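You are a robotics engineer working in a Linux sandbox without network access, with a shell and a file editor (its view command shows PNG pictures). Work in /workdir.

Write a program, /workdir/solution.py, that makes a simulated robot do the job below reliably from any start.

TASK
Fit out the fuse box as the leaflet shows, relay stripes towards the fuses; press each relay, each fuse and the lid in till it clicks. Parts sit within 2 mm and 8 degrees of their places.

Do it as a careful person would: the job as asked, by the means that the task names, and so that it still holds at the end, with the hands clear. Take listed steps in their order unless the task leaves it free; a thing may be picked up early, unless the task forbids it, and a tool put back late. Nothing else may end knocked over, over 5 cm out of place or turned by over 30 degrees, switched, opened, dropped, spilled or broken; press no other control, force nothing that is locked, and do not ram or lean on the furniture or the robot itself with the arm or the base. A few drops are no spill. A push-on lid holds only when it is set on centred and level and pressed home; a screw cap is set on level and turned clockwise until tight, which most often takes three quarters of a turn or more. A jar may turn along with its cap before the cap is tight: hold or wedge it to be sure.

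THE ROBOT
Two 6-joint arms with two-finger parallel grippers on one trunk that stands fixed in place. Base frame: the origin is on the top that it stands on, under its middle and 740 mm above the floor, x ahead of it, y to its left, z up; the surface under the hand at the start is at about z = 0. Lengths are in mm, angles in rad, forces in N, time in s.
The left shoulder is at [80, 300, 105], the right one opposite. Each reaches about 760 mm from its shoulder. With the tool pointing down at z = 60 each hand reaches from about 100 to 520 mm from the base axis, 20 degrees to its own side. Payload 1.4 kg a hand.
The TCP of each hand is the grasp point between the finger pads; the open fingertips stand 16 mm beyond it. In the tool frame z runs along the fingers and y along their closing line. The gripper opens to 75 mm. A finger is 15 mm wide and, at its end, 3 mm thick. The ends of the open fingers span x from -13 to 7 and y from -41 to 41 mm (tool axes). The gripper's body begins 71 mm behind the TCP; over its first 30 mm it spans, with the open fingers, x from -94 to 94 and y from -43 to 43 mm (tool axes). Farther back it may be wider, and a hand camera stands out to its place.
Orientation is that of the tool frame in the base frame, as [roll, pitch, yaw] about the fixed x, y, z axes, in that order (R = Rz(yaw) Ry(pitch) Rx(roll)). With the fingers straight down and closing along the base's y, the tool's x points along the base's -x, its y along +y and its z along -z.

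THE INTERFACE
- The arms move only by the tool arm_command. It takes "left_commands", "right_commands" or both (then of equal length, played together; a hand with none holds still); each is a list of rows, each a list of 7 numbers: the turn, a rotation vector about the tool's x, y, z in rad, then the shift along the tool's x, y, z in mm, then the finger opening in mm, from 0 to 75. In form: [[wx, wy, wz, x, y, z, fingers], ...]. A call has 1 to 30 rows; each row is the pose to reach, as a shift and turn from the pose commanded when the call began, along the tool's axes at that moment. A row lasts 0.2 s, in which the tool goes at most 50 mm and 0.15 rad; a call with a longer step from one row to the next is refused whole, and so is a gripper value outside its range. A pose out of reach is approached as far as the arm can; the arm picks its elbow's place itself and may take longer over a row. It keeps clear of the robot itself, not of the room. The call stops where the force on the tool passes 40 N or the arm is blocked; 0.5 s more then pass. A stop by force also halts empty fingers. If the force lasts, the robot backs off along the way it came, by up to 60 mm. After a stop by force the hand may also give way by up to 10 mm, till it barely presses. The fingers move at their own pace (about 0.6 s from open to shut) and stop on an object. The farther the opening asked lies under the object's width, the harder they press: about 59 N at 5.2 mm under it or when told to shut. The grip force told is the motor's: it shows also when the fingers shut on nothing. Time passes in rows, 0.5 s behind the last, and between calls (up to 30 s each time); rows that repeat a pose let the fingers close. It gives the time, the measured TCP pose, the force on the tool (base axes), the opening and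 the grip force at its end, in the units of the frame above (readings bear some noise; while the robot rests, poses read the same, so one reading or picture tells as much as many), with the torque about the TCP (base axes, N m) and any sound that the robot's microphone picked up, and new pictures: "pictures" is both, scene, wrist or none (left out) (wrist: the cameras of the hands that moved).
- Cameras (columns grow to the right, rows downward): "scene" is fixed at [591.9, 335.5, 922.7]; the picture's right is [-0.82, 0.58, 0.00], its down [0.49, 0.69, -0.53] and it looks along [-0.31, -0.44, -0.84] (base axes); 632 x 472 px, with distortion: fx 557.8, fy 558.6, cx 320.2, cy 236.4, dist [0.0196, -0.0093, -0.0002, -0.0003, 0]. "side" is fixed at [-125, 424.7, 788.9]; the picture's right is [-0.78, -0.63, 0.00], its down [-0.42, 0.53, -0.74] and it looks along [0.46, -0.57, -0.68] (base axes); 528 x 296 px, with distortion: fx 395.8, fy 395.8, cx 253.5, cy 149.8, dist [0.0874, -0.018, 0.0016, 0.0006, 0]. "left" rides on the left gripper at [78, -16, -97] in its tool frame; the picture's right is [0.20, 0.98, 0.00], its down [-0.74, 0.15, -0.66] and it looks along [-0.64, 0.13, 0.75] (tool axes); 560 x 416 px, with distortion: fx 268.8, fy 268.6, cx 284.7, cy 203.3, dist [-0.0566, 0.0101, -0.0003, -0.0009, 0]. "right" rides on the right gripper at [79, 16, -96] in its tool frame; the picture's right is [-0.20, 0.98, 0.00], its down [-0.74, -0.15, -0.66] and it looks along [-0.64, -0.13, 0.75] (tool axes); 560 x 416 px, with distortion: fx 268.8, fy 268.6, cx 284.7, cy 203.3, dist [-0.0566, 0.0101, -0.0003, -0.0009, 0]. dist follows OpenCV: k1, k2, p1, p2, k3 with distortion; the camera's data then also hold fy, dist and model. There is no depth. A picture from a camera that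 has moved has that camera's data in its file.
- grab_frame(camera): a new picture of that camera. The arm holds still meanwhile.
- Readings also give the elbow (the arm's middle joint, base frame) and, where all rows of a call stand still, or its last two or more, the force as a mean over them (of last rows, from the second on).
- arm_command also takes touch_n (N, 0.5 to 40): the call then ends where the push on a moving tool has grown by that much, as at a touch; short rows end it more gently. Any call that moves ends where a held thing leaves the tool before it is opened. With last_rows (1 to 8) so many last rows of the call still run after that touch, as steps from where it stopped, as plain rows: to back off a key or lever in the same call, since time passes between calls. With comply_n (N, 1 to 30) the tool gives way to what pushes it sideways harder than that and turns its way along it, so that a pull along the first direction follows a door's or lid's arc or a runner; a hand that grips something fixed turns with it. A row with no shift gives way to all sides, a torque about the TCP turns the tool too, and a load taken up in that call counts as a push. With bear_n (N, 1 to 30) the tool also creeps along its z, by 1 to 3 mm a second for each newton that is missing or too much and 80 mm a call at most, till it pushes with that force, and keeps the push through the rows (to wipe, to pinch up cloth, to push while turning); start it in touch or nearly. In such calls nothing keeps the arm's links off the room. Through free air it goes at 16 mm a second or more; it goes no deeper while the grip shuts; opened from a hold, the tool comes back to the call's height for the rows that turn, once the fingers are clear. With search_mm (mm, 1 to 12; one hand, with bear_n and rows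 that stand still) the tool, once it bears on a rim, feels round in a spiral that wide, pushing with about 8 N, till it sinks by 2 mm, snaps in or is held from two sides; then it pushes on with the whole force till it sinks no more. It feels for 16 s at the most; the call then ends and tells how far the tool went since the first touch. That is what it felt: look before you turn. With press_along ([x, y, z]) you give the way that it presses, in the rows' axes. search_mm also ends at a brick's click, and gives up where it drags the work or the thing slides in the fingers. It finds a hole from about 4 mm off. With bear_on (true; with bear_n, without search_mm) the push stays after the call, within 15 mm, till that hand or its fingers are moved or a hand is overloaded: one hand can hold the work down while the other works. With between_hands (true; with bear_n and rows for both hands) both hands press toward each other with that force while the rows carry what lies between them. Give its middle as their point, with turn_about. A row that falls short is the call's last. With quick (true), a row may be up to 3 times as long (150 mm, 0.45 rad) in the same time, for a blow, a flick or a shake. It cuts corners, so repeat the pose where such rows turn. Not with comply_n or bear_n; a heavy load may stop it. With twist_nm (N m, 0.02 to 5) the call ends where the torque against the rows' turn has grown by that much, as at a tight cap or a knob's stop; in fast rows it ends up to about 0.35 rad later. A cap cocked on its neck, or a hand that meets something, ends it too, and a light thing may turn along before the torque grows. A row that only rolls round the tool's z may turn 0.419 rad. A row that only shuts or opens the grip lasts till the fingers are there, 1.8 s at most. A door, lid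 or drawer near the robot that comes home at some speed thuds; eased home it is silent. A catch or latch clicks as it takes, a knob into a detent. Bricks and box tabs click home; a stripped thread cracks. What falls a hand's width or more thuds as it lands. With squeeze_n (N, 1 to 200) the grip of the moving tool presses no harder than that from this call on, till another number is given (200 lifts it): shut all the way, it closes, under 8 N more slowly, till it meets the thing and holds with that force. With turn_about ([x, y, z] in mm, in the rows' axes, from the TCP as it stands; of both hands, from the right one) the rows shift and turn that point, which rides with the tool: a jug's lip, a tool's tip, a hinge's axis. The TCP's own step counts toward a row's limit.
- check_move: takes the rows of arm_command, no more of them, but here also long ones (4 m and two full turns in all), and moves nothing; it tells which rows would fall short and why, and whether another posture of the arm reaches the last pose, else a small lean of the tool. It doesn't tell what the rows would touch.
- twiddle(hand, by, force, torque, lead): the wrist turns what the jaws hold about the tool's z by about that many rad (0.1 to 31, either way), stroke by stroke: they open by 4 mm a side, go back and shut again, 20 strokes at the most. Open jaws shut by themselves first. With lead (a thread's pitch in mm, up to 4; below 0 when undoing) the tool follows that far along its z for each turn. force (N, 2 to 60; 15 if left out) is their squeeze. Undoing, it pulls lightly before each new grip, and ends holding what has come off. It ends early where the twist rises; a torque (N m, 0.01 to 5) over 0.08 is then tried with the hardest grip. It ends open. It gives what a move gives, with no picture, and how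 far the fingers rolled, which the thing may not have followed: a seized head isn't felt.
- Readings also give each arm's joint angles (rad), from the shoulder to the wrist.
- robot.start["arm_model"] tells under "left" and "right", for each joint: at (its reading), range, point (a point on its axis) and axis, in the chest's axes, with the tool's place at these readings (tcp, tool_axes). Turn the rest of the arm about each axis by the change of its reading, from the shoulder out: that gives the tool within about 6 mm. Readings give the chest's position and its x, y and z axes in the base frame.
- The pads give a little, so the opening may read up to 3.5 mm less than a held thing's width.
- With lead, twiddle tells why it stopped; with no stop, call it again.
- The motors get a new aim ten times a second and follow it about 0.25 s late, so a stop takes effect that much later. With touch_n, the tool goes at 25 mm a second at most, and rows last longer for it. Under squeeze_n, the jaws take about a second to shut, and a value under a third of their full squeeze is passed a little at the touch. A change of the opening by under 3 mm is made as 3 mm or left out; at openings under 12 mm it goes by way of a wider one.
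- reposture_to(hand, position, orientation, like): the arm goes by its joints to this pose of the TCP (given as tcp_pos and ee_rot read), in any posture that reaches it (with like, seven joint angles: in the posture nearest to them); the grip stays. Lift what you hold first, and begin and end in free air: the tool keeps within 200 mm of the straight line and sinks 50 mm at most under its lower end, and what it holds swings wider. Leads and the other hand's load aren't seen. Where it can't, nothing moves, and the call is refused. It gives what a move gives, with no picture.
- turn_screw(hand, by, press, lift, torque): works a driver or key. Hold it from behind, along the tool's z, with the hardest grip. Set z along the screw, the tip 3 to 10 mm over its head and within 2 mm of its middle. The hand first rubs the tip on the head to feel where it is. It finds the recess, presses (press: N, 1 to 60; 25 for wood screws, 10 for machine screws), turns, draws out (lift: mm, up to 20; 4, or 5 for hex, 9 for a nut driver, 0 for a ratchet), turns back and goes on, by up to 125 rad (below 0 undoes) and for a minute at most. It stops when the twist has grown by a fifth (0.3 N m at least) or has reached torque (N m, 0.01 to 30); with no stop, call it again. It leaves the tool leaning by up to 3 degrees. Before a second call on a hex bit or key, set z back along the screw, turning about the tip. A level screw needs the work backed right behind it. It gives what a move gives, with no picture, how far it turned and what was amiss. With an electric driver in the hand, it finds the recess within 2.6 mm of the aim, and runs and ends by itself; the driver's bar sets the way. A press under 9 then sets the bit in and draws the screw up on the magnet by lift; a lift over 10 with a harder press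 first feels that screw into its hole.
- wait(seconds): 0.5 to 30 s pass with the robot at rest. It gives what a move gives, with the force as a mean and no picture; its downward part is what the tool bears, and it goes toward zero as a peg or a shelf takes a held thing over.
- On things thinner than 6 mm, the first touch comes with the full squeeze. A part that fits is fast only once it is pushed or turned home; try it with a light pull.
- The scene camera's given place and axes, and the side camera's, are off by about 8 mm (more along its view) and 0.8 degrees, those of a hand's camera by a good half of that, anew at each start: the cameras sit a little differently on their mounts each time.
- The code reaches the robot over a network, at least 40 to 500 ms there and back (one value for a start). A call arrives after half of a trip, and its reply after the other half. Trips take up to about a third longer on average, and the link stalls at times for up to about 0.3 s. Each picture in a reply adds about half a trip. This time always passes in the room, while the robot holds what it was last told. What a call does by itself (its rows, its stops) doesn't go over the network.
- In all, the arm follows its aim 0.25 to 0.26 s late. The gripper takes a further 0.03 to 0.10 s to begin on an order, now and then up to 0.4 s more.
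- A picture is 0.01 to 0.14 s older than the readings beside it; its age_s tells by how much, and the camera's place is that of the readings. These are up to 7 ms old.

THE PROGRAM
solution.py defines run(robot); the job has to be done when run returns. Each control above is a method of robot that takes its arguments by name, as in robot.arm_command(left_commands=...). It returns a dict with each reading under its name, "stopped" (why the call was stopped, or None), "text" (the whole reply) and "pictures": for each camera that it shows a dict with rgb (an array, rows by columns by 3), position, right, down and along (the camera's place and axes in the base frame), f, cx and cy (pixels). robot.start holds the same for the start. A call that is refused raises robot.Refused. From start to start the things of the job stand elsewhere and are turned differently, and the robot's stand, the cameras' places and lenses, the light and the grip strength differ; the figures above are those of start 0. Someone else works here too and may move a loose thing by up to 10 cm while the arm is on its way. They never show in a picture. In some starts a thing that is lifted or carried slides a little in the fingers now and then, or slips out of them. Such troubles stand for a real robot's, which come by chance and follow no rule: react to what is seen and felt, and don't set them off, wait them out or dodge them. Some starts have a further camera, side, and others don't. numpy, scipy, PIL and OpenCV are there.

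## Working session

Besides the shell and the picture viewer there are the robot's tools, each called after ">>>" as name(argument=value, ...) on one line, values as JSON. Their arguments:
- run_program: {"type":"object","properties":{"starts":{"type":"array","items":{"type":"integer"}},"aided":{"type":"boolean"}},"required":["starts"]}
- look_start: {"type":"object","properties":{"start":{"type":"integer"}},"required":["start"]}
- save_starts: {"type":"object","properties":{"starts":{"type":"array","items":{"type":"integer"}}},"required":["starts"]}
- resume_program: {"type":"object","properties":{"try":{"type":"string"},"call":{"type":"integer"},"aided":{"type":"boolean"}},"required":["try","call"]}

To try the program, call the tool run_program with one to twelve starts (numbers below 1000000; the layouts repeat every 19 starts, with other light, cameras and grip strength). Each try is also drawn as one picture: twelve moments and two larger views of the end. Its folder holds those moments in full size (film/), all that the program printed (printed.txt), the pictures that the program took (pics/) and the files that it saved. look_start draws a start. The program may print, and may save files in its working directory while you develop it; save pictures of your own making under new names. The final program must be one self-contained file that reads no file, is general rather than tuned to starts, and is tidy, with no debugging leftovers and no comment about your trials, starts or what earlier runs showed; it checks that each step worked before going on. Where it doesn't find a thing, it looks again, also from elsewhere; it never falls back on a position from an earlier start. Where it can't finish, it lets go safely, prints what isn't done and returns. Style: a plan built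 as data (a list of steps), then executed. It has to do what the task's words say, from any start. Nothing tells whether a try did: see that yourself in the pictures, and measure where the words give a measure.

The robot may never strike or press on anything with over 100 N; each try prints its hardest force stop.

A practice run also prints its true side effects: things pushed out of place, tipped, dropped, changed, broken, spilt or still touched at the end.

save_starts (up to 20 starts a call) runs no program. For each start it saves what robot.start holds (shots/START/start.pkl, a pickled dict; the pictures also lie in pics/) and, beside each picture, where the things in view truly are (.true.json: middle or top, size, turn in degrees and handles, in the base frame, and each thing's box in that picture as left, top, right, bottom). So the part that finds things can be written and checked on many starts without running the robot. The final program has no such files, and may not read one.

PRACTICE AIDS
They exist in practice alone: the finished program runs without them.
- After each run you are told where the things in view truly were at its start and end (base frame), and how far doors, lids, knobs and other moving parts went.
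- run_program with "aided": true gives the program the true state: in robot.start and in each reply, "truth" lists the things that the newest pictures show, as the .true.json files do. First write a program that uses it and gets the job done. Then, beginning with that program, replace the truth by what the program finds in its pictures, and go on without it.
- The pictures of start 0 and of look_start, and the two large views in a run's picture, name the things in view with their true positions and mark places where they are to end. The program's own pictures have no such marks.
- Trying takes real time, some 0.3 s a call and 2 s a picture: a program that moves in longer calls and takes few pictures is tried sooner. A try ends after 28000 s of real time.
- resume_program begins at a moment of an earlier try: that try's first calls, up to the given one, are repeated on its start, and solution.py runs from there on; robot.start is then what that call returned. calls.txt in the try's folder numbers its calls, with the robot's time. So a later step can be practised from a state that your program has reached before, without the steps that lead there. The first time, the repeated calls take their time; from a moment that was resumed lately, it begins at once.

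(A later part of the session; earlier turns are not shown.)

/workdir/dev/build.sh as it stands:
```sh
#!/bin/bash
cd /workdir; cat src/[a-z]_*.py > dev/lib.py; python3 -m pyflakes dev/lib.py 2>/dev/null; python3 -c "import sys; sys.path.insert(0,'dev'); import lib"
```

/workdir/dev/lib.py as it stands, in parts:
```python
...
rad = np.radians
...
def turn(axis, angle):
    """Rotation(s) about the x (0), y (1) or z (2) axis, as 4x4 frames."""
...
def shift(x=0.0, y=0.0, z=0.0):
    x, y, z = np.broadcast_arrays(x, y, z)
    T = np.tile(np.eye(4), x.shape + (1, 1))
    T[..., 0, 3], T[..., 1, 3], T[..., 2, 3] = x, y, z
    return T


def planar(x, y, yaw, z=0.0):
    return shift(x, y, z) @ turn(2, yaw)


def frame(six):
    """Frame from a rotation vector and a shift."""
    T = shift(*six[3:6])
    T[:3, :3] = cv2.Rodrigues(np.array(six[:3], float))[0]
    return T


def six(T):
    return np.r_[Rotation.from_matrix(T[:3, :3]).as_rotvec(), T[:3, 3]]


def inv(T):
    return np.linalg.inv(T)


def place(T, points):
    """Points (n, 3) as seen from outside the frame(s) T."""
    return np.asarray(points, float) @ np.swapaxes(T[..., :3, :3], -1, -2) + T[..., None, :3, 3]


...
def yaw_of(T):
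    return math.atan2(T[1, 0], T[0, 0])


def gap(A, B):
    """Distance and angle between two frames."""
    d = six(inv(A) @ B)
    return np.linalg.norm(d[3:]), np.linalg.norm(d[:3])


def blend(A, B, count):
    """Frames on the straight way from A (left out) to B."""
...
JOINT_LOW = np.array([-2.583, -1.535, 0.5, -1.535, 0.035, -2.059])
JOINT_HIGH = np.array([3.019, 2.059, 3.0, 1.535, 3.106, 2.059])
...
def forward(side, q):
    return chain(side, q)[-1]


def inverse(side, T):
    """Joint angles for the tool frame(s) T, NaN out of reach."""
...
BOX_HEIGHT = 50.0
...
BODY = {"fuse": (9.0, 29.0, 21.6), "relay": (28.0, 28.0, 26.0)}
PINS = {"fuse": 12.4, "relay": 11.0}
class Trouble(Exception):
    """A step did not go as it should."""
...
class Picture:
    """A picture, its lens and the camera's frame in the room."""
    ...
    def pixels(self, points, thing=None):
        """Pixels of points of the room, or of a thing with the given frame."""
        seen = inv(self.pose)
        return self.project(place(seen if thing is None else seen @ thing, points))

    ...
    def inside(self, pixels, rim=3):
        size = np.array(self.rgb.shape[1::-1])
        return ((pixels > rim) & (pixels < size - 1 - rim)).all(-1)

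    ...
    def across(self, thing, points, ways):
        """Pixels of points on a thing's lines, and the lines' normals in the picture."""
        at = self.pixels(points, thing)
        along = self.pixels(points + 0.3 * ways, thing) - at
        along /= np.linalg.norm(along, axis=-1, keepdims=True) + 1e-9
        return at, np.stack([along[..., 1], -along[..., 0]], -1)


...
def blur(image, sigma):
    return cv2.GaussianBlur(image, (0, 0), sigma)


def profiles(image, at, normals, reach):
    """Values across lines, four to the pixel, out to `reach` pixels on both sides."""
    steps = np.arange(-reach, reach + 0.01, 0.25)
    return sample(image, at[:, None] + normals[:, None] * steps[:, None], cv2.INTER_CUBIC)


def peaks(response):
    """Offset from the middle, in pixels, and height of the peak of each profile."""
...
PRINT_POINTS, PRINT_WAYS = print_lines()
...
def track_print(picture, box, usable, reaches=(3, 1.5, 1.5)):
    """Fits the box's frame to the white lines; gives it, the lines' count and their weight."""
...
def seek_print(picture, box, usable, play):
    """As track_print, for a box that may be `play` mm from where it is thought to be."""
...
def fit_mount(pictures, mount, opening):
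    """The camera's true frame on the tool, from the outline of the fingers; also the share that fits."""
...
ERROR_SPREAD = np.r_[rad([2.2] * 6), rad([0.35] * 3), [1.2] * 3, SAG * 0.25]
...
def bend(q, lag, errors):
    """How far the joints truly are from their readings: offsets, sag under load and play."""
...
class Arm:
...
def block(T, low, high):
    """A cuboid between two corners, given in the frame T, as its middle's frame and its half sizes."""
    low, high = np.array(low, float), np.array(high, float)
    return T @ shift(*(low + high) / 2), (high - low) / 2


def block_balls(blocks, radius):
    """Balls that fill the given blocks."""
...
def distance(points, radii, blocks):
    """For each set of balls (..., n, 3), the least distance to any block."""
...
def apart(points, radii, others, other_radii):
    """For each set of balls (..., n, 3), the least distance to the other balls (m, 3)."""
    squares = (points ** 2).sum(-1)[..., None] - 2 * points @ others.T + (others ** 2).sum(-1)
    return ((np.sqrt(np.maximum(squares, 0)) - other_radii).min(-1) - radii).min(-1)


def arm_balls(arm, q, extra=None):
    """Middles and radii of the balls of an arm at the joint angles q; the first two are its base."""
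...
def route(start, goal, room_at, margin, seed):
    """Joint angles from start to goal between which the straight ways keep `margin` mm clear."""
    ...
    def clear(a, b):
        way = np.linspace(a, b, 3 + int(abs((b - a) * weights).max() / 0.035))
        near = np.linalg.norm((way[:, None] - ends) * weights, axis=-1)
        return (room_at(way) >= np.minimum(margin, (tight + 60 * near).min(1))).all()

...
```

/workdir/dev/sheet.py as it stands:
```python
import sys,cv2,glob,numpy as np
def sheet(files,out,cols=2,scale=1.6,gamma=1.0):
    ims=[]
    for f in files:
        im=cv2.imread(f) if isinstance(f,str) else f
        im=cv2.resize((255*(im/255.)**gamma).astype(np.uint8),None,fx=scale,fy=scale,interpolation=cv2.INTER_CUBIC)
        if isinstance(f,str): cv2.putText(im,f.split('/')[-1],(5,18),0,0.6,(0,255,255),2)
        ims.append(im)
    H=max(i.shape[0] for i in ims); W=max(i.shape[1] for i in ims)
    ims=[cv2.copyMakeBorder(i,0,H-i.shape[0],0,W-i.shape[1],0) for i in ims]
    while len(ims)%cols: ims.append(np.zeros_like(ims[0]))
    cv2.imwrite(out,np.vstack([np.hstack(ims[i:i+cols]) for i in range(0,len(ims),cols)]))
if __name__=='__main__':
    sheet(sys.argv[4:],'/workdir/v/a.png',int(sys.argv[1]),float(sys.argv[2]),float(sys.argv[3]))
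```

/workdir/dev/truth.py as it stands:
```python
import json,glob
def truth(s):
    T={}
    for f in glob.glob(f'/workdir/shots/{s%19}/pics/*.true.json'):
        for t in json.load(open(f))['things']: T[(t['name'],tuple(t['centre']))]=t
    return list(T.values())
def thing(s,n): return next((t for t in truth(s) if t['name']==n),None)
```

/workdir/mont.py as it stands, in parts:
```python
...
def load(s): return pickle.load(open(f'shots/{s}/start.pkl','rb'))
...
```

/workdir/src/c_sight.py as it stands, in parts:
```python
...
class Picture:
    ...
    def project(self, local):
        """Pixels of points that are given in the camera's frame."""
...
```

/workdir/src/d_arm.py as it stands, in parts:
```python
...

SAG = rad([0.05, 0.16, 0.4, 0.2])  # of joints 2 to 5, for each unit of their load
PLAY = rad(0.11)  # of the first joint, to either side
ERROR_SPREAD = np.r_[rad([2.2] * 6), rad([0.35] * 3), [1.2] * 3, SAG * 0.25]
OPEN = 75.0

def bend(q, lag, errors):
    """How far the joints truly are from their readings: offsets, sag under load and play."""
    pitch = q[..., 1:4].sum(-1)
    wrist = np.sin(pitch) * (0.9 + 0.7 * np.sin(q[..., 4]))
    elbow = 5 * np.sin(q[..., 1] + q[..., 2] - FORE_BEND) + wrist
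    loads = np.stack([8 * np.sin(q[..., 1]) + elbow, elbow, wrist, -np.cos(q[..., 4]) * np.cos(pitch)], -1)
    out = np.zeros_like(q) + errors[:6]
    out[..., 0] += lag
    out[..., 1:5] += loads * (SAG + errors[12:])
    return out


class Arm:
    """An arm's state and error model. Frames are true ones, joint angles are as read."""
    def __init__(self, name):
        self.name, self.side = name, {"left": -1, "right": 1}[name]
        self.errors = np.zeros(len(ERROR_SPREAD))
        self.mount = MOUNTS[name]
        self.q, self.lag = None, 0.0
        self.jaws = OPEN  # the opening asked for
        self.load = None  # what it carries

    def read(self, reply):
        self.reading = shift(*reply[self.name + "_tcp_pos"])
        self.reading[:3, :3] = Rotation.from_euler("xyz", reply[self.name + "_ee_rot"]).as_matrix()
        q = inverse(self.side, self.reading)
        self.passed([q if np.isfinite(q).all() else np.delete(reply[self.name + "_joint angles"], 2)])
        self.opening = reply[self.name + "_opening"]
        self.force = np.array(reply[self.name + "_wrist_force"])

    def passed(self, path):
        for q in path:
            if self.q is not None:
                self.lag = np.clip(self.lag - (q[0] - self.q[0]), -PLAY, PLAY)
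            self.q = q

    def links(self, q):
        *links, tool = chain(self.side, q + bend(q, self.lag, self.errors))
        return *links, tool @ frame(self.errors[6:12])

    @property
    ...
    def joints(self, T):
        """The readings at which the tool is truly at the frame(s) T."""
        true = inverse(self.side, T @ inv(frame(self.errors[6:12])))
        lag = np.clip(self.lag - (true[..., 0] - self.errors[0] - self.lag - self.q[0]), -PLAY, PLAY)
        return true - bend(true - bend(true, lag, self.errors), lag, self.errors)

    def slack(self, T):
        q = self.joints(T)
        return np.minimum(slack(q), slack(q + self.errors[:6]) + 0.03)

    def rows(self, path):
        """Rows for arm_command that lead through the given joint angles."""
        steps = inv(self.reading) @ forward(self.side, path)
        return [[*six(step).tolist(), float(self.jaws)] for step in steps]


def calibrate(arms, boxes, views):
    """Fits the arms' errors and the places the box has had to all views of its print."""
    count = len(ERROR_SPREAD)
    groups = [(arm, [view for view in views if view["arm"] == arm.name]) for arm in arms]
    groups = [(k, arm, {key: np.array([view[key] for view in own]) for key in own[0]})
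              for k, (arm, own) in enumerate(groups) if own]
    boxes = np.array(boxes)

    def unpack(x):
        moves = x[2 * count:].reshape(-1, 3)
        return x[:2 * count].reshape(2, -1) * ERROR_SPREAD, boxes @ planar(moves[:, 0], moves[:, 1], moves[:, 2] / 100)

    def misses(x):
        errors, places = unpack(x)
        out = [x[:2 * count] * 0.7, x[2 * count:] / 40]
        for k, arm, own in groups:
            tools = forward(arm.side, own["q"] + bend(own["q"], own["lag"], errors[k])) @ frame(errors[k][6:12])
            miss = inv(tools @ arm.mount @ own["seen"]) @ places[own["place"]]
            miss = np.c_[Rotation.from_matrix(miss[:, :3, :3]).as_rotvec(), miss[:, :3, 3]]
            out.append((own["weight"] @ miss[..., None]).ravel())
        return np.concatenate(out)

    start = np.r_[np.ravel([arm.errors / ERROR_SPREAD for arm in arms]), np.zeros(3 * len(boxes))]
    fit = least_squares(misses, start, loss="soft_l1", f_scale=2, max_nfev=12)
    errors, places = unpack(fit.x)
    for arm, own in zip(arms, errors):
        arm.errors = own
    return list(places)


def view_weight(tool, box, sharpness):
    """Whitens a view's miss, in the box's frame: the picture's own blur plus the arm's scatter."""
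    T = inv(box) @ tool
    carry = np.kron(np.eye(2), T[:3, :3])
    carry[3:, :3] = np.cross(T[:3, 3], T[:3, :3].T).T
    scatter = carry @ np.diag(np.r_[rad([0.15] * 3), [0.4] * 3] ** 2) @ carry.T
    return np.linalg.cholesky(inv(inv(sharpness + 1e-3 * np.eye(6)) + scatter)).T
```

```bash
cd /workdir; cat > t3.py <<'E'
import sys,pickle,time; sys.path.insert(0,'dev')
from lib import *
import lib
np.set_printoptions(precision=2,suppress=True,linewidth=170)
D=pickle.load(open('v/views.pkl','rb'))
P0=PRINT_POINTS.copy()
QH=np.array([0.007,0.45,1.333,1.398,1.567,0.007])
SP=ERROR_SPREAD.copy(); SP[:3]=rad(.8)
for (arms,B0,views),run in zip(D,('005_start3','005_start4')):
  L=[l for l in pickle.load(open(f'runs/{run}/log.pkl','rb')) if l[1] in arms]; assert len(L)==len(views)
  for ys,tilt in ((1,0),(1,1),(.995,1),(1.005,1)):
    lib.PRINT_POINTS[:]=P0*[1,ys,1]
    for l,v in zip(L,views):
        p=Picture(l[2]['pictures'][l[1]],np.eye(4)); v['seen'],n,H=track_print(p,v['seen'],np.ones(len(P0),bool),(1.5,1.5)); v['n']=n
    def f(x):
        B=B0@frame(np.r_[x[32:34]*.01*tilt,0,0,0,0]); out=[x[:32]*.7,x[32:35]*.1,x[35:]*.7]
        for k,a in enumerate(arms.values()):
            e=x[16*k:16*k+16]*SP; own=[v for v in views if v['arm']==a.name]; own={key:np.array([v[key] for v in own]) for key in own[0]}
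            T=forward(a.side,own['q']+bend(own['q'],own['lag'],e))@frame(e[6:12]); S=own['seen'].copy(); S[:,:3,3]*=1+x[35+k]*.005
            d=(forward(a.side,QH+bend(QH,0,e))@frame(e[6:12])-forward(a.side,QH))[:3,3]
            T=shift(*-d)@shift(60,-300*a.side)@frame(x[37+6*k:43+6*k]*[.002,.002,.002,4,4,4])@shift(-60,300*a.side)@T
            m=inv(T@a.mount@S)@B; m=np.c_[Rotation.from_matrix(m[:,:3,:3]).as_rotvec(),m[:,:3,3]]
            out.append((own['weight']@m[...,None]).ravel())
        return np.concatenate(out)
    r=least_squares(f,np.zeros(49)); C=np.sqrt(np.diag(inv(r.jac.T@r.jac)))
    print(ys,tilt,'chi2 %.0f n %d'%(2*r.cost,len(r.fun)),sum(v['n'] for v in views),'box tilt',r.x[32:34]*.57,'scale',r.x[35:37]*.5); print('  ',r.x[:16],r.x[16:32]); 
    print('  ',r.x[37:]*([.115]*3+[4]*3+[.115]*3+[4]*3))
E
OMP_NUM_THREADS=1 python3 t3.py
```

```text
1 0 chi2 122 n 409 18445 box tilt [0. 0.] scale [-0.1  -0.04]
   [-0.03 -0.3  -0.3  -0.4   0.13  0.73  0.49  0.15 -0.11  0.8  -0.01 -1.19 -0.65 -1.78 -1.91  0.9 ] [-0.36 -0.62 -0.69  0.72 -0.39  0.03 -0.17  0.4  -0.    0.61  0.04 -1.5  -0.23 -1.2   0.18  1.06]
   [ 0.19 -0.31  0.   -1.27  0.94 -1.07 -0.27 -0.39 -0.01 -0.05  0.01 -0.74]
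1 1 chi2 108 n 409 18445 box tilt [-0.5   0.08] scale [-0.12 -0.06]
   [ 0.01 -0.08 -0.24 -0.38  0.11  0.75  0.5   0.11 -0.13  0.76  0.03 -1.21 -0.55 -1.92 -1.91  1.62] [-0.33 -0.51 -0.6   0.72 -0.4   0.04 -0.19  0.36  0.    0.58  0.02 -1.49 -0.11 -1.46  0.25  1.7 ]
   [ 0.12  0.01  0.   -1.12  0.51  0.25 -0.12 -0.02 -0.   -0.12  0.35  0.23]
0.995 1 chi2 118 n 409 18454 box tilt [-0.35  0.07] scale [-0.09 -0.03]
   [-0.02 -0.23 -0.21 -0.38  0.11  0.74  0.43  0.14 -0.12  0.7  -0.   -1.15 -0.32 -1.84 -1.86  1.5 ] [-0.34 -0.54 -0.54  0.71 -0.4   0.03 -0.08  0.3  -0.01  0.57  0.05 -1.38 -0.16 -1.62  0.28  1.56]
   [ 0.12  0.01  0.   -1.35  0.45  0.05 -0.12 -0.01 -0.   -0.23  0.35  0.12]
1.005 1 chi2 137 n 409 18409 box tilt [-0.65  0.08] scale [-0.12 -0.08]
   [ 0.05  0.05 -0.25 -0.39  0.12  0.77  0.59  0.09 -0.14  0.82  0.06 -1.27 -0.81 -1.98 -1.96  1.79] [-0.31 -0.48 -0.65  0.73 -0.39  0.06 -0.29  0.42  0.01  0.59 -0.01 -1.62 -0.03 -1.31  0.19  1.78]
   [ 0.13  0.02  0.   -0.91  0.59  0.5  -0.14 -0.02 -0.    0.03  0.39  0.35]
1 0 chi2 163 n 409 17850 box tilt [-0.  0.] scale [-0.09  0.09]
   [-0.4   0.12 -0.89 -1.97 -0.56  0.15  0.47  0.08 -0.01  0.9  -0.04 -1.12 -1.4  -1.44 -2.52  0.59] [-0.62 -0.13 -1.29  0.97 -0.87 -1.74 -0.35  0.38 -0.27  0.72 -0.02 -1.78 -0.11 -1.1   0.45  0.18]
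   [ 0.28 -0.54  0.02 -1.44  1.89 -2.59 -0.22 -0.43 -0.01  0.02 -0.34 -0.55]
1 1 chi2 138 n 409 17851 box tilt [-0.7  -0.01] scale [-0.12  0.08]
   [-0.34  0.34 -0.81 -1.95 -0.58  0.18  0.47  0.03 -0.03  0.84  0.02 -1.17 -1.31 -1.6  -2.6   1.42] [-0.58  0.07 -1.17  0.98 -0.88 -1.73 -0.38  0.33 -0.26  0.69 -0.05 -1.76  0.1  -1.44  0.61  1.24]
   [ 0.12 -0.07  0.01 -1.21  1.25 -0.99 -0.11  0.07 -0.01 -0.05  0.07  1.14]
0.995 1 chi2 150 n 409 17850 box tilt [-0.54  0.  ] scale [-0.08  0.09]
   [-0.33  0.23 -0.8  -1.93 -0.59  0.18  0.36  0.08 -0.03  0.75 -0.   -1.17 -1.26 -1.71 -2.64  1.3 ] [-0.61  0.04 -1.17  0.98 -0.88 -1.74 -0.3   0.22 -0.27  0.69 -0.01 -1.63  0.17 -1.45  0.63  1.07]
   [ 0.1  -0.09  0.01 -1.2   1.03 -1.35 -0.09  0.09 -0.01 -0.26  0.04  1.03]
1.005 1 chi2 167 n 409 17820 box tilt [-0.84 -0.03] scale [-0.15  0.06]
   [-0.34  0.45 -0.83 -1.98 -0.58  0.19  0.6  -0.02 -0.04  0.94  0.04 -1.16 -1.38 -1.48 -2.58  1.59] [-0.55  0.09 -1.17  0.98 -0.88 -1.71 -0.46  0.44 -0.26  0.69 -0.07 -1.89  0.09 -1.42  0.58  1.44]
   [ 0.15 -0.05  0.01 -1.22  1.48 -0.61 -0.14  0.05 -0.01  0.16  0.11  1.25]
```

```bash
cd /workdir; cat > t4.py <<'E'
import sys,pickle,time; sys.path.insert(0,'dev')
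from lib import *
import lib
np.set_printoptions(precision=3,suppress=True,linewidth=170)
D=pickle.load(open('v/views.pkl','rb'))
P0=PRINT_POINTS.copy(); W=PRINT_WAYS
rel=P0[:,1]>0; horiz=W[:,0]>0
cx=np.where(rel,(np.round(P0[:,0]/62+1.5)-1.5)*62,(np.round(P0[:,0]/31+3.5)-3.5)*31); sg=np.sign(P0[:,0]-cx)
def pts(g):
    P=P0.copy(); P[rel,2]+=g[0]; P[rel&horiz,1]+=g[1]; P[:,0]+=np.where(horiz,0,sg*np.where(rel,g[2],g[3])); P[rel,0]+=g[4]; P[rel,0]+=cx[rel]*g[5]/100; P[horiz&rel,2]+=g[6];P[horiz&~rel,2]+=g[7]
    return P
for (arms,B0,views),run in zip(D,('005_start3','005_start4')):
  L=[l for l in pickle.load(open(f'runs/{run}/log.pkl','rb')) if l[1] in arms]
  M=[]
  for l,v in zip(L,views):
    p=Picture(l[2]['pictures'][l[1]],np.eye(4)); box=v['seen']; grey=blur(p.rgb.astype(np.float32).mean(2),.6)
    at,n=p.across(box,P0,W); cut=profiles(grey,at,n,3.5); o,h=peaks(cut[:,8:-8]-np.maximum(cut[:,:-16],cut[:,16:])); o,_=peaks(2*cut[:,8:-8]-cut[:,:-16]-cut[:,16:])
    ok=p.inside(at)&(h>10)&(abs(o)<.6); M.append((p,box,ok,n,at+n*o[:,None]))
  for sel in ([0,1,2,3,4,5],range(8)):
    A=[];b=[]
    for p,box,ok,n,goal in M:
        f=lambda x,g:((p.pixels(pts(g),box@frame(x))-goal)*n).sum(1)[ok]
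        r0=f(np.zeros(6),np.zeros(8)); Jx=np.array([(f(e*1e-4,np.zeros(8))-r0)/1e-4 for e in np.eye(6)]).T; Jg=np.array([(f(np.zeros(6),e*1e-2)-r0)/1e-2 for e in np.eye(8)[list(sel)]]).T
        Q=lambda y:y-Jx@np.linalg.lstsq(Jx,y,rcond=None)[0]
        A.append(Q(Jg)); b.append(Q(r0))
    A=np.vstack(A); b=np.concatenate(b); g=np.linalg.lstsq(A,-b,rcond=None)[0]; print(g,b.std(),(A@g+b).std(),np.sqrt(np.diag(inv(A.T@A)))*.15)
E
OMP_NUM_THREADS=1 python3 t4.py
```

```text
[-0.014 -0.005 -0.014 -0.018  0.138  0.005] 0.1020135871331947 0.09055252582597687 [0.014 0.006 0.002 0.001 0.004 0.005]
[-0.008 -0.161 -0.015 -0.018  0.138  0.001  0.493  0.558] 0.1020135871331947 0.09029637012234981 [0.014 0.027 0.002 0.001 0.004 0.005 0.083 0.091]
[ 0.01  -0.029 -0.016 -0.014  0.133 -0.001] 0.10348180656052473 0.0936698518798946 [0.014 0.007 0.002 0.001 0.004 0.005]
[ 0.009 -0.06  -0.016 -0.014  0.134 -0.001  0.099  0.099] 0.10348180656052473 0.09365991716860621 [0.015 0.029 0.002 0.001 0.004 0.005 0.09  0.099]
```

```bash
cd /workdir; python3 - <<'E'
import re
s=open('src/d_arm.py').read()
s=s.replace('''SAG = rad([0.05, 0.16, 0.4, 0.2])  # of joints 2 to 5, for each unit of their load
PLAY = rad(0.11)  # of the first joint, to either side
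ERROR_SPREAD = np.r_[rad([2.2] * 6), rad([0.35] * 3), [1.2] * 3, SAG * 0.25]
''','''SAG = rad([0.045, 0.1, 0.3, 0.27])  # of joints 2 to 5, for each unit of their load
PLAY = rad(0.11)  # of the first joint, to either side
# An arm's errors: joint offsets, the tool's turn and shift on the wrist, sag, the base's shift.
ERROR_SPREAD = np.r_[rad([0.8] * 3 + [2.5] * 3 + [0.3] * 3), [1.2] * 3, SAG * 0.4, [2.0] * 3]
REST = np.array([0, 0.45, 1.33, 1.4, math.pi / 2, 0])  # the posture in which the TCP reads true
''')
s=s.replace('''    out[..., 1:5] += loads * (SAG + errors[12:])
    return out
''','''    out[..., 1:5] += loads * (SAG + errors[12:16])
    return out


def fittings(side, errors):
    """The true frames of an arm's base and of its tool, each from where it should be."""
    tool = frame(errors[6:12])
    drift = (forward(side, REST + bend(REST, 0, errors)) @ tool - forward(side, REST))[:3, 3]
    return shift(*errors[16:] - drift), tool
''')
s=s.replace('''        self.errors = np.zeros(len(ERROR_SPREAD))
        self.mount''','''        self.set_errors(np.zeros(len(ERROR_SPREAD)))
        self.mount''')
s=s.replace('''        self.jaws = OPEN  # the opening asked for
''','''        self.aim = None  # the pose last commanded, where it is known
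        self.jaws = OPEN  # the opening asked for
''')
s=s.replace('''    def read(self, reply):''','''    def set_errors(self, errors):
        self.errors = errors
        self.base, self.flange = fittings(self.side, errors)

    def read(self, reply):''')
s=s.replace('''        return *links, tool @ frame(self.errors[6:12])
''','''        return [self.base @ T for T in (*links, tool @ self.flange)]
''')
s=s.replace("inverse(self.side, T @ inv(frame(self.errors[6:12])))","inverse(self.side, inv(self.base) @ T @ inv(self.flange))")
s=s.replace("        steps = inv(self.reading) @ forward(self.side, path)\n","        steps = inv(self.reading if self.aim is None else self.aim) @ forward(self.side, path)\n")
a=s.index('def calibrate'); b=s.index('def view_weight')
s=s[:a]+'''def calibrate(arms, boxes, views):
    """Fits the arms' errors and the places the box has had to all views of its print."""
    count = 2 * len(ERROR_SPREAD)
    groups = [(k, arm, [view for view in views if view["arm"] == arm.name]) for k, arm in enumerate(arms)]
    groups = [(k, arm, {key: np.array([view[key] for view in own]) for key in own[0]}) for k, arm, own in groups if own]
    level = np.array([planar(*box[:2, 3], yaw_of(box), BOX_HEIGHT) for box in boxes])

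    def unpack(x):
        tilt, moves = x[count:count + 2] * rad(0.5), x[count + 2:].reshape(-1, 3) * [30, 30, 0.2]
        return x[:count].reshape(2, -1) * ERROR_SPREAD, level @ planar(*moves.T) @ frame([*tilt, 0, 0, 0, 0])

    def misses(x):
        errors, places = unpack(x)
        out = [x * 0.7]
        for k, arm, own in groups:
            base, flange = fittings(arm.side, errors[k])
            tools = base @ forward(arm.side, own["q"] + bend(own["q"], own["lag"], errors[k])) @ flange
            miss = inv(tools @ arm.mount @ own["seen"]) @ places[own["place"]]
            miss = np.c_[Rotation.from_matrix(miss[:, :3, :3]).as_rotvec(), miss[:, :3, 3]]
            out.append((own["weight"] @ miss[..., None]).ravel())
        return np.concatenate(out)

    start = np.r_[np.ravel([arm.errors / ERROR_SPREAD for arm in arms]), np.zeros(2 + 3 * len(boxes))]
    errors, places = unpack(least_squares(misses, start, loss="soft_l1", f_scale=2, max_nfev=12).x)
    for arm, own in zip(arms, errors):
        arm.set_errors(own)
    return list(places)


'''+s[b:]
open('src/d_arm.py','w').write(s)
E
cat > src/f_rig.py <<'E'


# ------------------------------------------------------------------ moving

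def paced(way, side, stride):
    """Rows along a way of joint angles: eased at both ends, `stride` mm at the most."""
    frames = forward(side, way)
    moves = np.linalg.norm(np.diff(frames[:, :3, 3], axis=0), axis=1) / stride
    turns = Rotation.from_matrix(np.swapaxes(frames[:-1, :3, :3], 1, 2) @ frames[1:, :3, :3]).magnitude() / 0.135
    covered = np.r_[0, np.cumsum(np.maximum(moves, turns) + 1e-9)]
    count = math.ceil(covered[-1] + (1 if covered[-1] > 1.5 else 0))
    speeds = np.ones(count)
    speeds[[0, -1]] = 0.5
    marks = np.cumsum(speeds) / speeds.sum() * covered[-1]
    return np.stack([np.interp(marks, covered, joint) for joint in way.T], -1)


class Rig:
    """Both arms, their way to the robot and the blocks that they keep clear of."""

    def __init__(self, robot):
        self.robot = robot
        self.left, self.right = self.arms = [Arm("left"), Arm("right")]
        self.routes = 0
        self.note(robot.start)

    def note(self, reply):
        self.reply = reply
        for arm in self.arms:
            arm.read(reply)

    def other(self, arm):
        return self.right if arm is self.left else self.left

    def blocks(self, without=()):
        raise NotImplementedError

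    def room_at(self, arm, without=(), alone=False):
        """A function that tells, for joint angles, how many mm the arm and its load stay clear."""
        blocks = self.blocks(without)
        others, other_radii = arm_balls(self.other(arm), self.other(arm).q)
        coarse = (other_radii > 5) | (np.arange(len(others)) % 5 == 0)
        others, other_radii = others[coarse], np.maximum(other_radii[coarse], 7)
        load = None if arm.load is None else arm.load.balls()

        def room(q):
            points, radii = arm_balls(arm, q, load)
            points, radii = points[..., 2:, :], radii[2:]
            least = np.minimum(distance(points, radii, blocks), (points[..., 2] - radii).min(-1))
            own = apart(points[..., 14:, :], radii[14:], np.array([[60, -300 * arm.side, z] for z in (30, 90)]), 55)
            least = np.minimum(least, own)
            return least if alone else np.minimum(least, apart(points, radii, others, other_radii) - 5)

        return room

    def send(self, arm, path, **options):
        """Plays rows of joint angles; gives the reason why they were stopped, if they were."""
        for k in range(0, len(path), 30):
            piece = path[k:k + 30]
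            try:
                reply = self.robot.arm_command(**{arm.name + "_commands": arm.rows(piece)}, **options)
            except self.robot.Refused as refusal:
                arm.aim = None
                raise Trouble(f"a move was refused: {refusal}") from refusal
            yielding = reply["stopped"] or "bear_n" in options or "comply_n" in options
            if not yielding:
                arm.passed(piece)
            arm.aim = None if yielding else forward(arm.side, piece[-1])
            self.note(reply)
            if reply["stopped"]:
                return reply["stopped"]
        return None

    def aimed(self, arm):
        """The joint angles from which the next move starts."""
        return arm.q if arm.aim is None else inverse(arm.side, arm.aim)

    def travel(self, arm, goal, margin=14):
        """Goes to a frame by a free way."""
        if arm.slack(goal) < 0:
            raise Trouble("out of reach")
        self.routes += 1
        corners = route(self.aimed(arm), arm.joints(goal), self.room_at(arm), margin, self.routes)
        legs = [paced(np.linspace(a, b, 60), arm.side, 42) for a, b in zip(corners, corners[1:])]
        stop = self.send(arm, np.vstack([row for leg in legs for row in (leg, leg[-1:])]))
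        if stop:
            raise Trouble(f"stopped on the way: {stop}")
        if gap(arm.tool, goal)[0] > 5:
            self.settle(arm, goal, 4, 1)

    def line(self, arm, goal, stride=20, **options):
        """Goes straight to a frame; gives the reason why it was stopped, if it was."""
        start = self.aimed(arm)
        way = np.vstack([start, arm.joints(blend(arm.links(start)[-1], goal, 24))])
        if not np.isfinite(way).all():
            raise Trouble("out of reach")
        return self.send(arm, paced(way, arm.side, stride), **options)

    def settle(self, arm, goal, within=0.7, tries=3):
        """Makes up for the soft joints till the tool is at the frame."""
        for _ in range(tries):
            off, turned = gap(arm.tool, goal)
            if off < within and turned < rad(1.2 * within):
                return
            arm.aim = None
            self.line(arm, goal)

    def grip(self, arm, opening, **options):
        arm.jaws = opening
        self.send(arm, np.array([self.aimed(arm)]), **options)

    def picture(self, arm):
        data = self.robot.grab_frame(camera=arm.name)["pictures"][arm.name]
        return Picture(data, arm.tool @ arm.mount)
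E
dev/build.sh
cat > dev/tape.py <<'E'
"""Records every call and reply (dev only)."""
import pickle, numpy as np, cv2, time
class Tape:
    def __init__(s,robot):
        s.robot=robot; s.start=robot.start; s.Refused=robot.Refused; s.n=0; s.f=open('tape.pkl','wb'); s.truth=robot.start.get('truth')
        pickle.dump((0,'start',{},robot.start),s.f)
    def __getattr__(s,name):
        def call(**kw):
            s.n+=1
            r=getattr(s.robot,name)(**kw); pickle.dump((s.n,name,kw,r),s.f); s.f.flush(); s.last=r
            if r.get('truth'): s.truth=r['truth']
            return r
        return call
def load(run):
    import glob
    f=open(glob.glob(f'/workdir/runs/{run}*/tape.pkl')[0],'rb'); out=[]
    while True:
        try: out.append(pickle.load(f))
        except EOFError: return out
E
cat > dev/exp.py <<'E'
import sys,pickle,time,os,re; sys.path.insert(0,'/workdir/dev')
from lib import *
import truth
from tape import Tape
np.set_printoptions(precision=1,suppress=True,linewidth=170)
def deg6(T): return six(T)*([57.3]*3+[1]*3)
class Held:
    def __init__(s,kind,T): s.kind,s.T=kind,T
    def balls(s): b=BODY[s.kind]; return block_balls([block(s.T,[-b[0]/2,-b[1]/2,-PINS[s.kind]],[b[0]/2,b[1]/2,b[2]])],5)
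class X(Rig):
    def __init__(s,robot,start):
        super().__init__(Tape(robot)); s.T=truth.truth(start); b=truth.thing(start,'fuse box'); s.boxes=[planar(*b['centre'][:2],rad(b['yaw']),50)]; s.views=[]; s.gone=[]
        for a in s.arms: a.mount,_=fit_mount([Picture(robot.start['pictures'][a.name])],a.mount,75)
    def blocks(s,without=()):
        B=[block(np.eye(4),[-80,-45,0],[45,45,900]),block(np.eye(4),[530,-420,0],[800,40,265])]
        for t in s.T:
            sz=np.array(t['size'])/2
            if t['tilt']>45: sz=sz[::-1]
            if t not in s.gone and 'leaflet' not in t['name']: B.append((planar(*t['centre'][:2],rad(t['yaw']),t['centre'][2]),sz))
        return B
    def look_box(s,arm,play=16):
        p=s.picture(arm); B,n,H=seek_print(p,s.boxes[-1],np.ones(len(PRINT_POINTS),bool),play); d=deg6(inv(s.boxes[-1])@B)
        if n>80:
            s.views.append(dict(arm=arm.name,q=arm.q,lag=arm.lag,seen=inv(p.pose)@B,place=len(s.boxes)-1,weight=view_weight(arm.tool,B,H)))
            s.boxes=calibrate(s.arms,s.boxes,s.views)
        return n,d
    def calib(s,arm,N=9):
        rng=np.random.default_rng(1); done=[]
        for k in range(N):
            q=rng.uniform(JOINT_LOW+.2,JOINT_HIGH-.2,(30000,6)); q[:,0]=rng.uniform(-.6,1.6,len(q)); q[:,4]=rng.uniform(.7,2.4,len(q)); q[:,1]=rng.uniform(-.4,1.3,len(q))
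            T=arm.links(q)[-1]; c=place(inv(T@arm.mount)@s.boxes[-1],[[-90,0,0],[90,0,0],[0,0,0]]); u=c[...,:2]/np.maximum(c[...,2:],1)
            cam=(T@arm.mount)[:,:3,3]-s.boxes[-1][:3,3]
            ok=(abs(u[...,0])<.9).all(1)&(u[...,1]>-.65).all(1)&(u[...,1]<.2).all(1)&(c[:,2,2]<290)&(cam[:,2]>.55*np.linalg.norm(cam,axis=1))&(T[:,2,2]<-.3)
            q=q[ok]; q=q[s.room_at(arm)(q)>(60 if k<2 else 35)]
            sc=np.min([np.linalg.norm((q-d)*[1.5,1.5,1.5,1,1.3,.5],axis=1) for d in done],0) if done else -np.linalg.norm(q-arm.q,axis=1)
            g=q[sc.argmax()]; done.append(g); s.travel(arm,arm.links(g)[-1],40 if k<2 else 25)
            print(arm.name,k,len(q),*s.look_box(arm,48 if k<3 else 16))
    def show(s,arm,tag,goal=None):
        r=s.reply; n=arm.name
        print(s.robot.n,tag,'t',r['time'],'p',arm.tool[:3,3],'' if goal is None else deg6(inv(goal)@arm.tool),'F',r[n+'_wrist_force'],'op',r[n+'_opening'],r[n+'_finger_force'],{k:v for k,v in r.items() if not k.startswith(('left_','right_','chest','text','pictures','time','truth')) and v is not None})
    def save(s,name):
        r=s.robot; s.robot=None; pickle.dump(s,open(f'/workdir/v/{name}.pkl','wb')); s.robot=r; print('saved',name,'call',r.n)
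def restore(robot,name):
    s=pickle.load(open(f'/workdir/v/{name}.pkl','rb')); s.robot=Tape(robot); return s
E
cat > solution.py <<'E'
import sys; sys.path.insert(0,'/workdir/dev')
from exp import *
def run(robot):
    x=X(robot,3)
    for a in (x.right,x.left):
        home=a.links(np.array([0,0.0,1.3,1.3,1.57,0]))[-1]
        x.calib(a); x.travel(a,home); x.show(a,'home',home)
    print(x.boxes[-1][:3,3],np.degrees(yaw_of(x.boxes[-1])),deg6(x.boxes[-1]@turn(2,-yaw_of(x.boxes[-1]))))
    x.save('s3_cal')
E
```

```text
(no output)
```

>>> run_program(starts=[3])

```text
start 3: the program ran to its end; ended at 95 s after 41 calls; force stops 0; side effects: none; picture: runs/009_start3/film.png
truly, at the start (base frame, mm): fuse box middle [310.0, -40.0, 25.0], turned -90.0 degrees; red fuse middle [165.0, 37.0, 4.0], turned 107.0 degrees; yellow fuse middle [272.0, 366.0, 4.0], turned 89.0 degrees; green fuse middle [462.0, 20.0, 4.0], turned 24.0 degrees; blue fuse middle [170.0, 380.0, 4.0], turned 174.0 degrees; yellow fuse middle [342.0, 396.0, 4.0], turned 48.0 degrees; orange fuse middle [324.0, 262.0, 24.0], turned 90.0 degrees; green fuse middle [324.0, 217.0, 24.0], turned 90.0 degrees; red fuse middle [534.0, 325.0, 4.0], turned -63.0 degrees; grey relay middle [387.0, 272.0, 28.0], turned 90.0 degrees; white relay middle [387.0, 208.0, 28.0], turned 90.0 degrees; grey relay middle [497.0, 203.0, 14.0], turned 96.0 degrees; teal relay middle [498.0, 104.0, 14.0], turned 22.0 degrees; clear lid middle [312.0, -367.0, 40.0], turned 142.0 degrees; fuse and relay board middle [354.0, 240.0, 10.0], turned -90.0 degrees; lid board middle [348.0, -324.0, 5.0], turned -90.0 degrees
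truly, at the end (base frame, mm): fuse box middle [310.0, -40.0, 25.0], turned -90.0 degrees; red fuse middle [165.0, 37.0, 4.0], turned 107.0 degrees; yellow fuse middle [272.0, 366.0, 4.0], turned 89.0 degrees; green fuse middle [462.0, 20.0, 4.0], turned 24.0 degrees; blue fuse middle [170.0, 380.0, 4.0], turned 174.0 degrees; yellow fuse middle [342.0, 396.0, 4.0], turned 48.0 degrees; orange fuse middle [324.0, 262.0, 24.0], turned 90.0 degrees; green fuse middle [324.0, 217.0, 24.0], turned 90.0 degrees; red fuse middle [534.0, 325.0, 4.0], turned -63.0 degrees; grey relay middle [387.0, 272.0, 28.0], turned 90.0 degrees; white relay middle [387.0, 208.0, 28.0], turned 90.0 degrees; grey relay middle [497.0, 203.0, 14.0], turned 96.0 degrees; teal relay middle [498.0, 104.0, 14.0], turned 22.0 degrees; clear lid middle [312.0, -367.0, 40.0], turned 142.0 degrees; fuse and relay board middle [354.0, 240.0, 10.0], turned -90.0 degrees; lid board middle [348.0, -324.0, 5.0], turned -90.0 degrees
right 0 25 352 [ 0.6  0.1  0.3 -4.3  1.8  1.2]
right 1 25 321 [ 0.1  0.3 -0.2 -0.  -0.8  2.5]
right 2 29 334 [-0.3  0.   0.3 -0.  -0.6  0.3]
right 3 39 315 [ 0.2  0.  -0.2  0.2  0.1  0.2]
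right 4 38 345 [ 0.1 -0.3 -0.3  1.8  0.6 -1.6]
right 5 40 359 [ 0.1 -0.1 -0.   1.5  1.1  0.2]
right 6 42 359 [-0.2 -0.   0.   1.5  0.1 -1.4]
right 7 42 344 [-0.3 -0.2 -0.2  0.7 -0.7  0.7]
right 8 45 363 [-0.  -0.   0.3 -0.6 -1.3 -0.1]
19 home t 40.3 p [ 385.9 -301.2  264.8] [ 0.5  0.   0.1 -0.  -1.4 -1.8] F [-0.7, 0.6, -0.5] op 74.9 0.2 {"right joints allow a turn about the tool's z of": [2.094, -2.094]}
left 0 22 335 [-0.4  0.5 -1.8 -3.5 -3.1 -3.5]
left 1 30 340 [ 0.2  0.2  0.2 -1.7  1.2 -0.4]
left 2 32 364 [ 0.   0.4 -0.  -3.6  0.3  1.9]
left 3 37 335 [-0.2 -0.   0.  -0.8  0.8 -0. ]
left 4 35 359 [-0.4  0.1 -0.1  0.1 -1.7 -0.5]
left 5 35 349 [-0.   0.1  0.1 -0.3 -0.6 -0.4]
left 6 24 338 [-0.  -0.1  0.   0.  -0.8 -0.6]
left 7 45 347 [ 0.2 -0.   0.3 -0.6  0.5  0.3]
left 8 35 367 [ 0.  -0.1  0.   0.7  0.2 -0.1]
41 home t 95.1 p [386.8 300.4 262.8] [-0.3 -0.1  0.2  0.2  0.3  0.4] F [-0.8, -1.1, -1.4] op 74.9 0.1 {"left joints allow a turn about the tool's z of": [2.094, -2.094]}
[310.5 -40.7  50. ] -90.07299615638118 [  0.2   0.6   0.  310.5 -40.7  50. ]
saved s3_cal call 41
```

```bash
cd /workdir; python3 - <<'E'
import cv2,numpy as np
def c(f,x,y,r=55): return cv2.resize(cv2.imread(f'runs/{f}.png')[max(y-r,0):y+r,max(x-r,0):x+r],(440,440),interpolation=cv2.INTER_CUBIC)
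p='004_start0/pics/'
A=[c(p+'030_left',305,145),c(p+'033_left',303,143),c(p+'036_left',297,176),c(p+'030_left',68,190)]
B=[c(p+'033_left',45,183,42),c(p+'027_left',228,228,42),c(p+'033_left',308,240,42),c(p+'027_left',505,100,52)]
cv2.imwrite('v/a.png',np.vstack([np.hstack(A),np.hstack(B)]))
E
```

```text
(no output)
```

View /workdir/v/a.png

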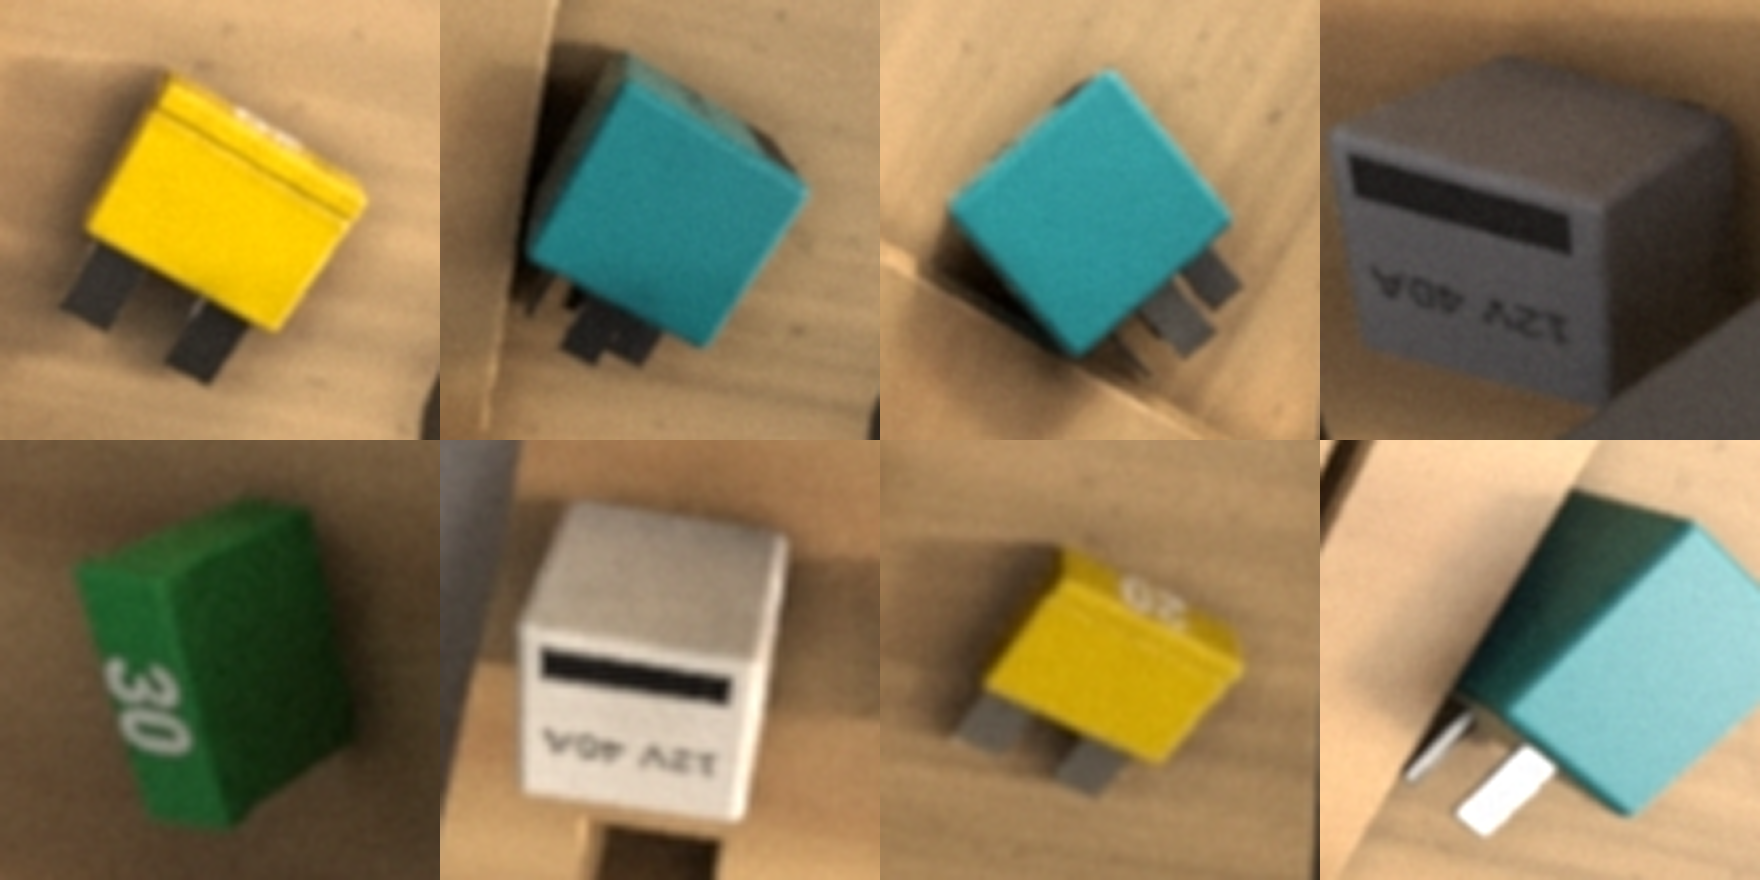

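```bash
cd /workdir; cat > t.py <<'E'
import sys; sys.path.insert(0,'dev')
from exp import *
import tape
x=pickle.load(open('v/s3_cal.pkl','rb')); L=tape.load('009')
tiles=[]
for t in x.T:
    if t['tilt']<45: continue
    best=None
    for i,(n,name,kw,r) in enumerate(L):
        if name!='grab_frame': continue
        a=x.left if kw['camera']=='left' else x.right; a.read(L[i-1][3]); p=Picture(r['pictures'][a.name],a.tool@a.mount)
        c=place(inv(p.pose),[t['centre']])[0]; u=p.project(c)
        if c[2]>0 and 30<u[0]<530 and 30<u[1]<230 and (best is None or c[2]<best[0]): best=(c[2],p,u)
    if best is None: continue
    _,p,u=best; k=7; o=u.round().astype(int)-28; im=cv2.resize(p.rgb[o[1]:o[1]+56,o[0]:o[0]+56,::-1],None,fx=k,fy=k,interpolation=cv2.INTER_CUBIC)
    T=planar(*t['centre'][:2],rad(t['yaw']),t['centre'][2]); q=((p.pixels([[0,0,0],[20,0,0],[0,20,0]],T)-o+.5)*k).astype(int)
    cv2.line(im,q[0],q[1],(0,0,255),2); cv2.line(im,q[0],q[2],(0,255,0),2); cv2.putText(im,'%s %d'%(t['name'],t['yaw']),(5,20),0,.7,(255,255,255),2); tiles.append(im)
from sheet import sheet
sheet(tiles,'v/a.png',4,1)
E
python3 t.py
```

```text
(no output)
```

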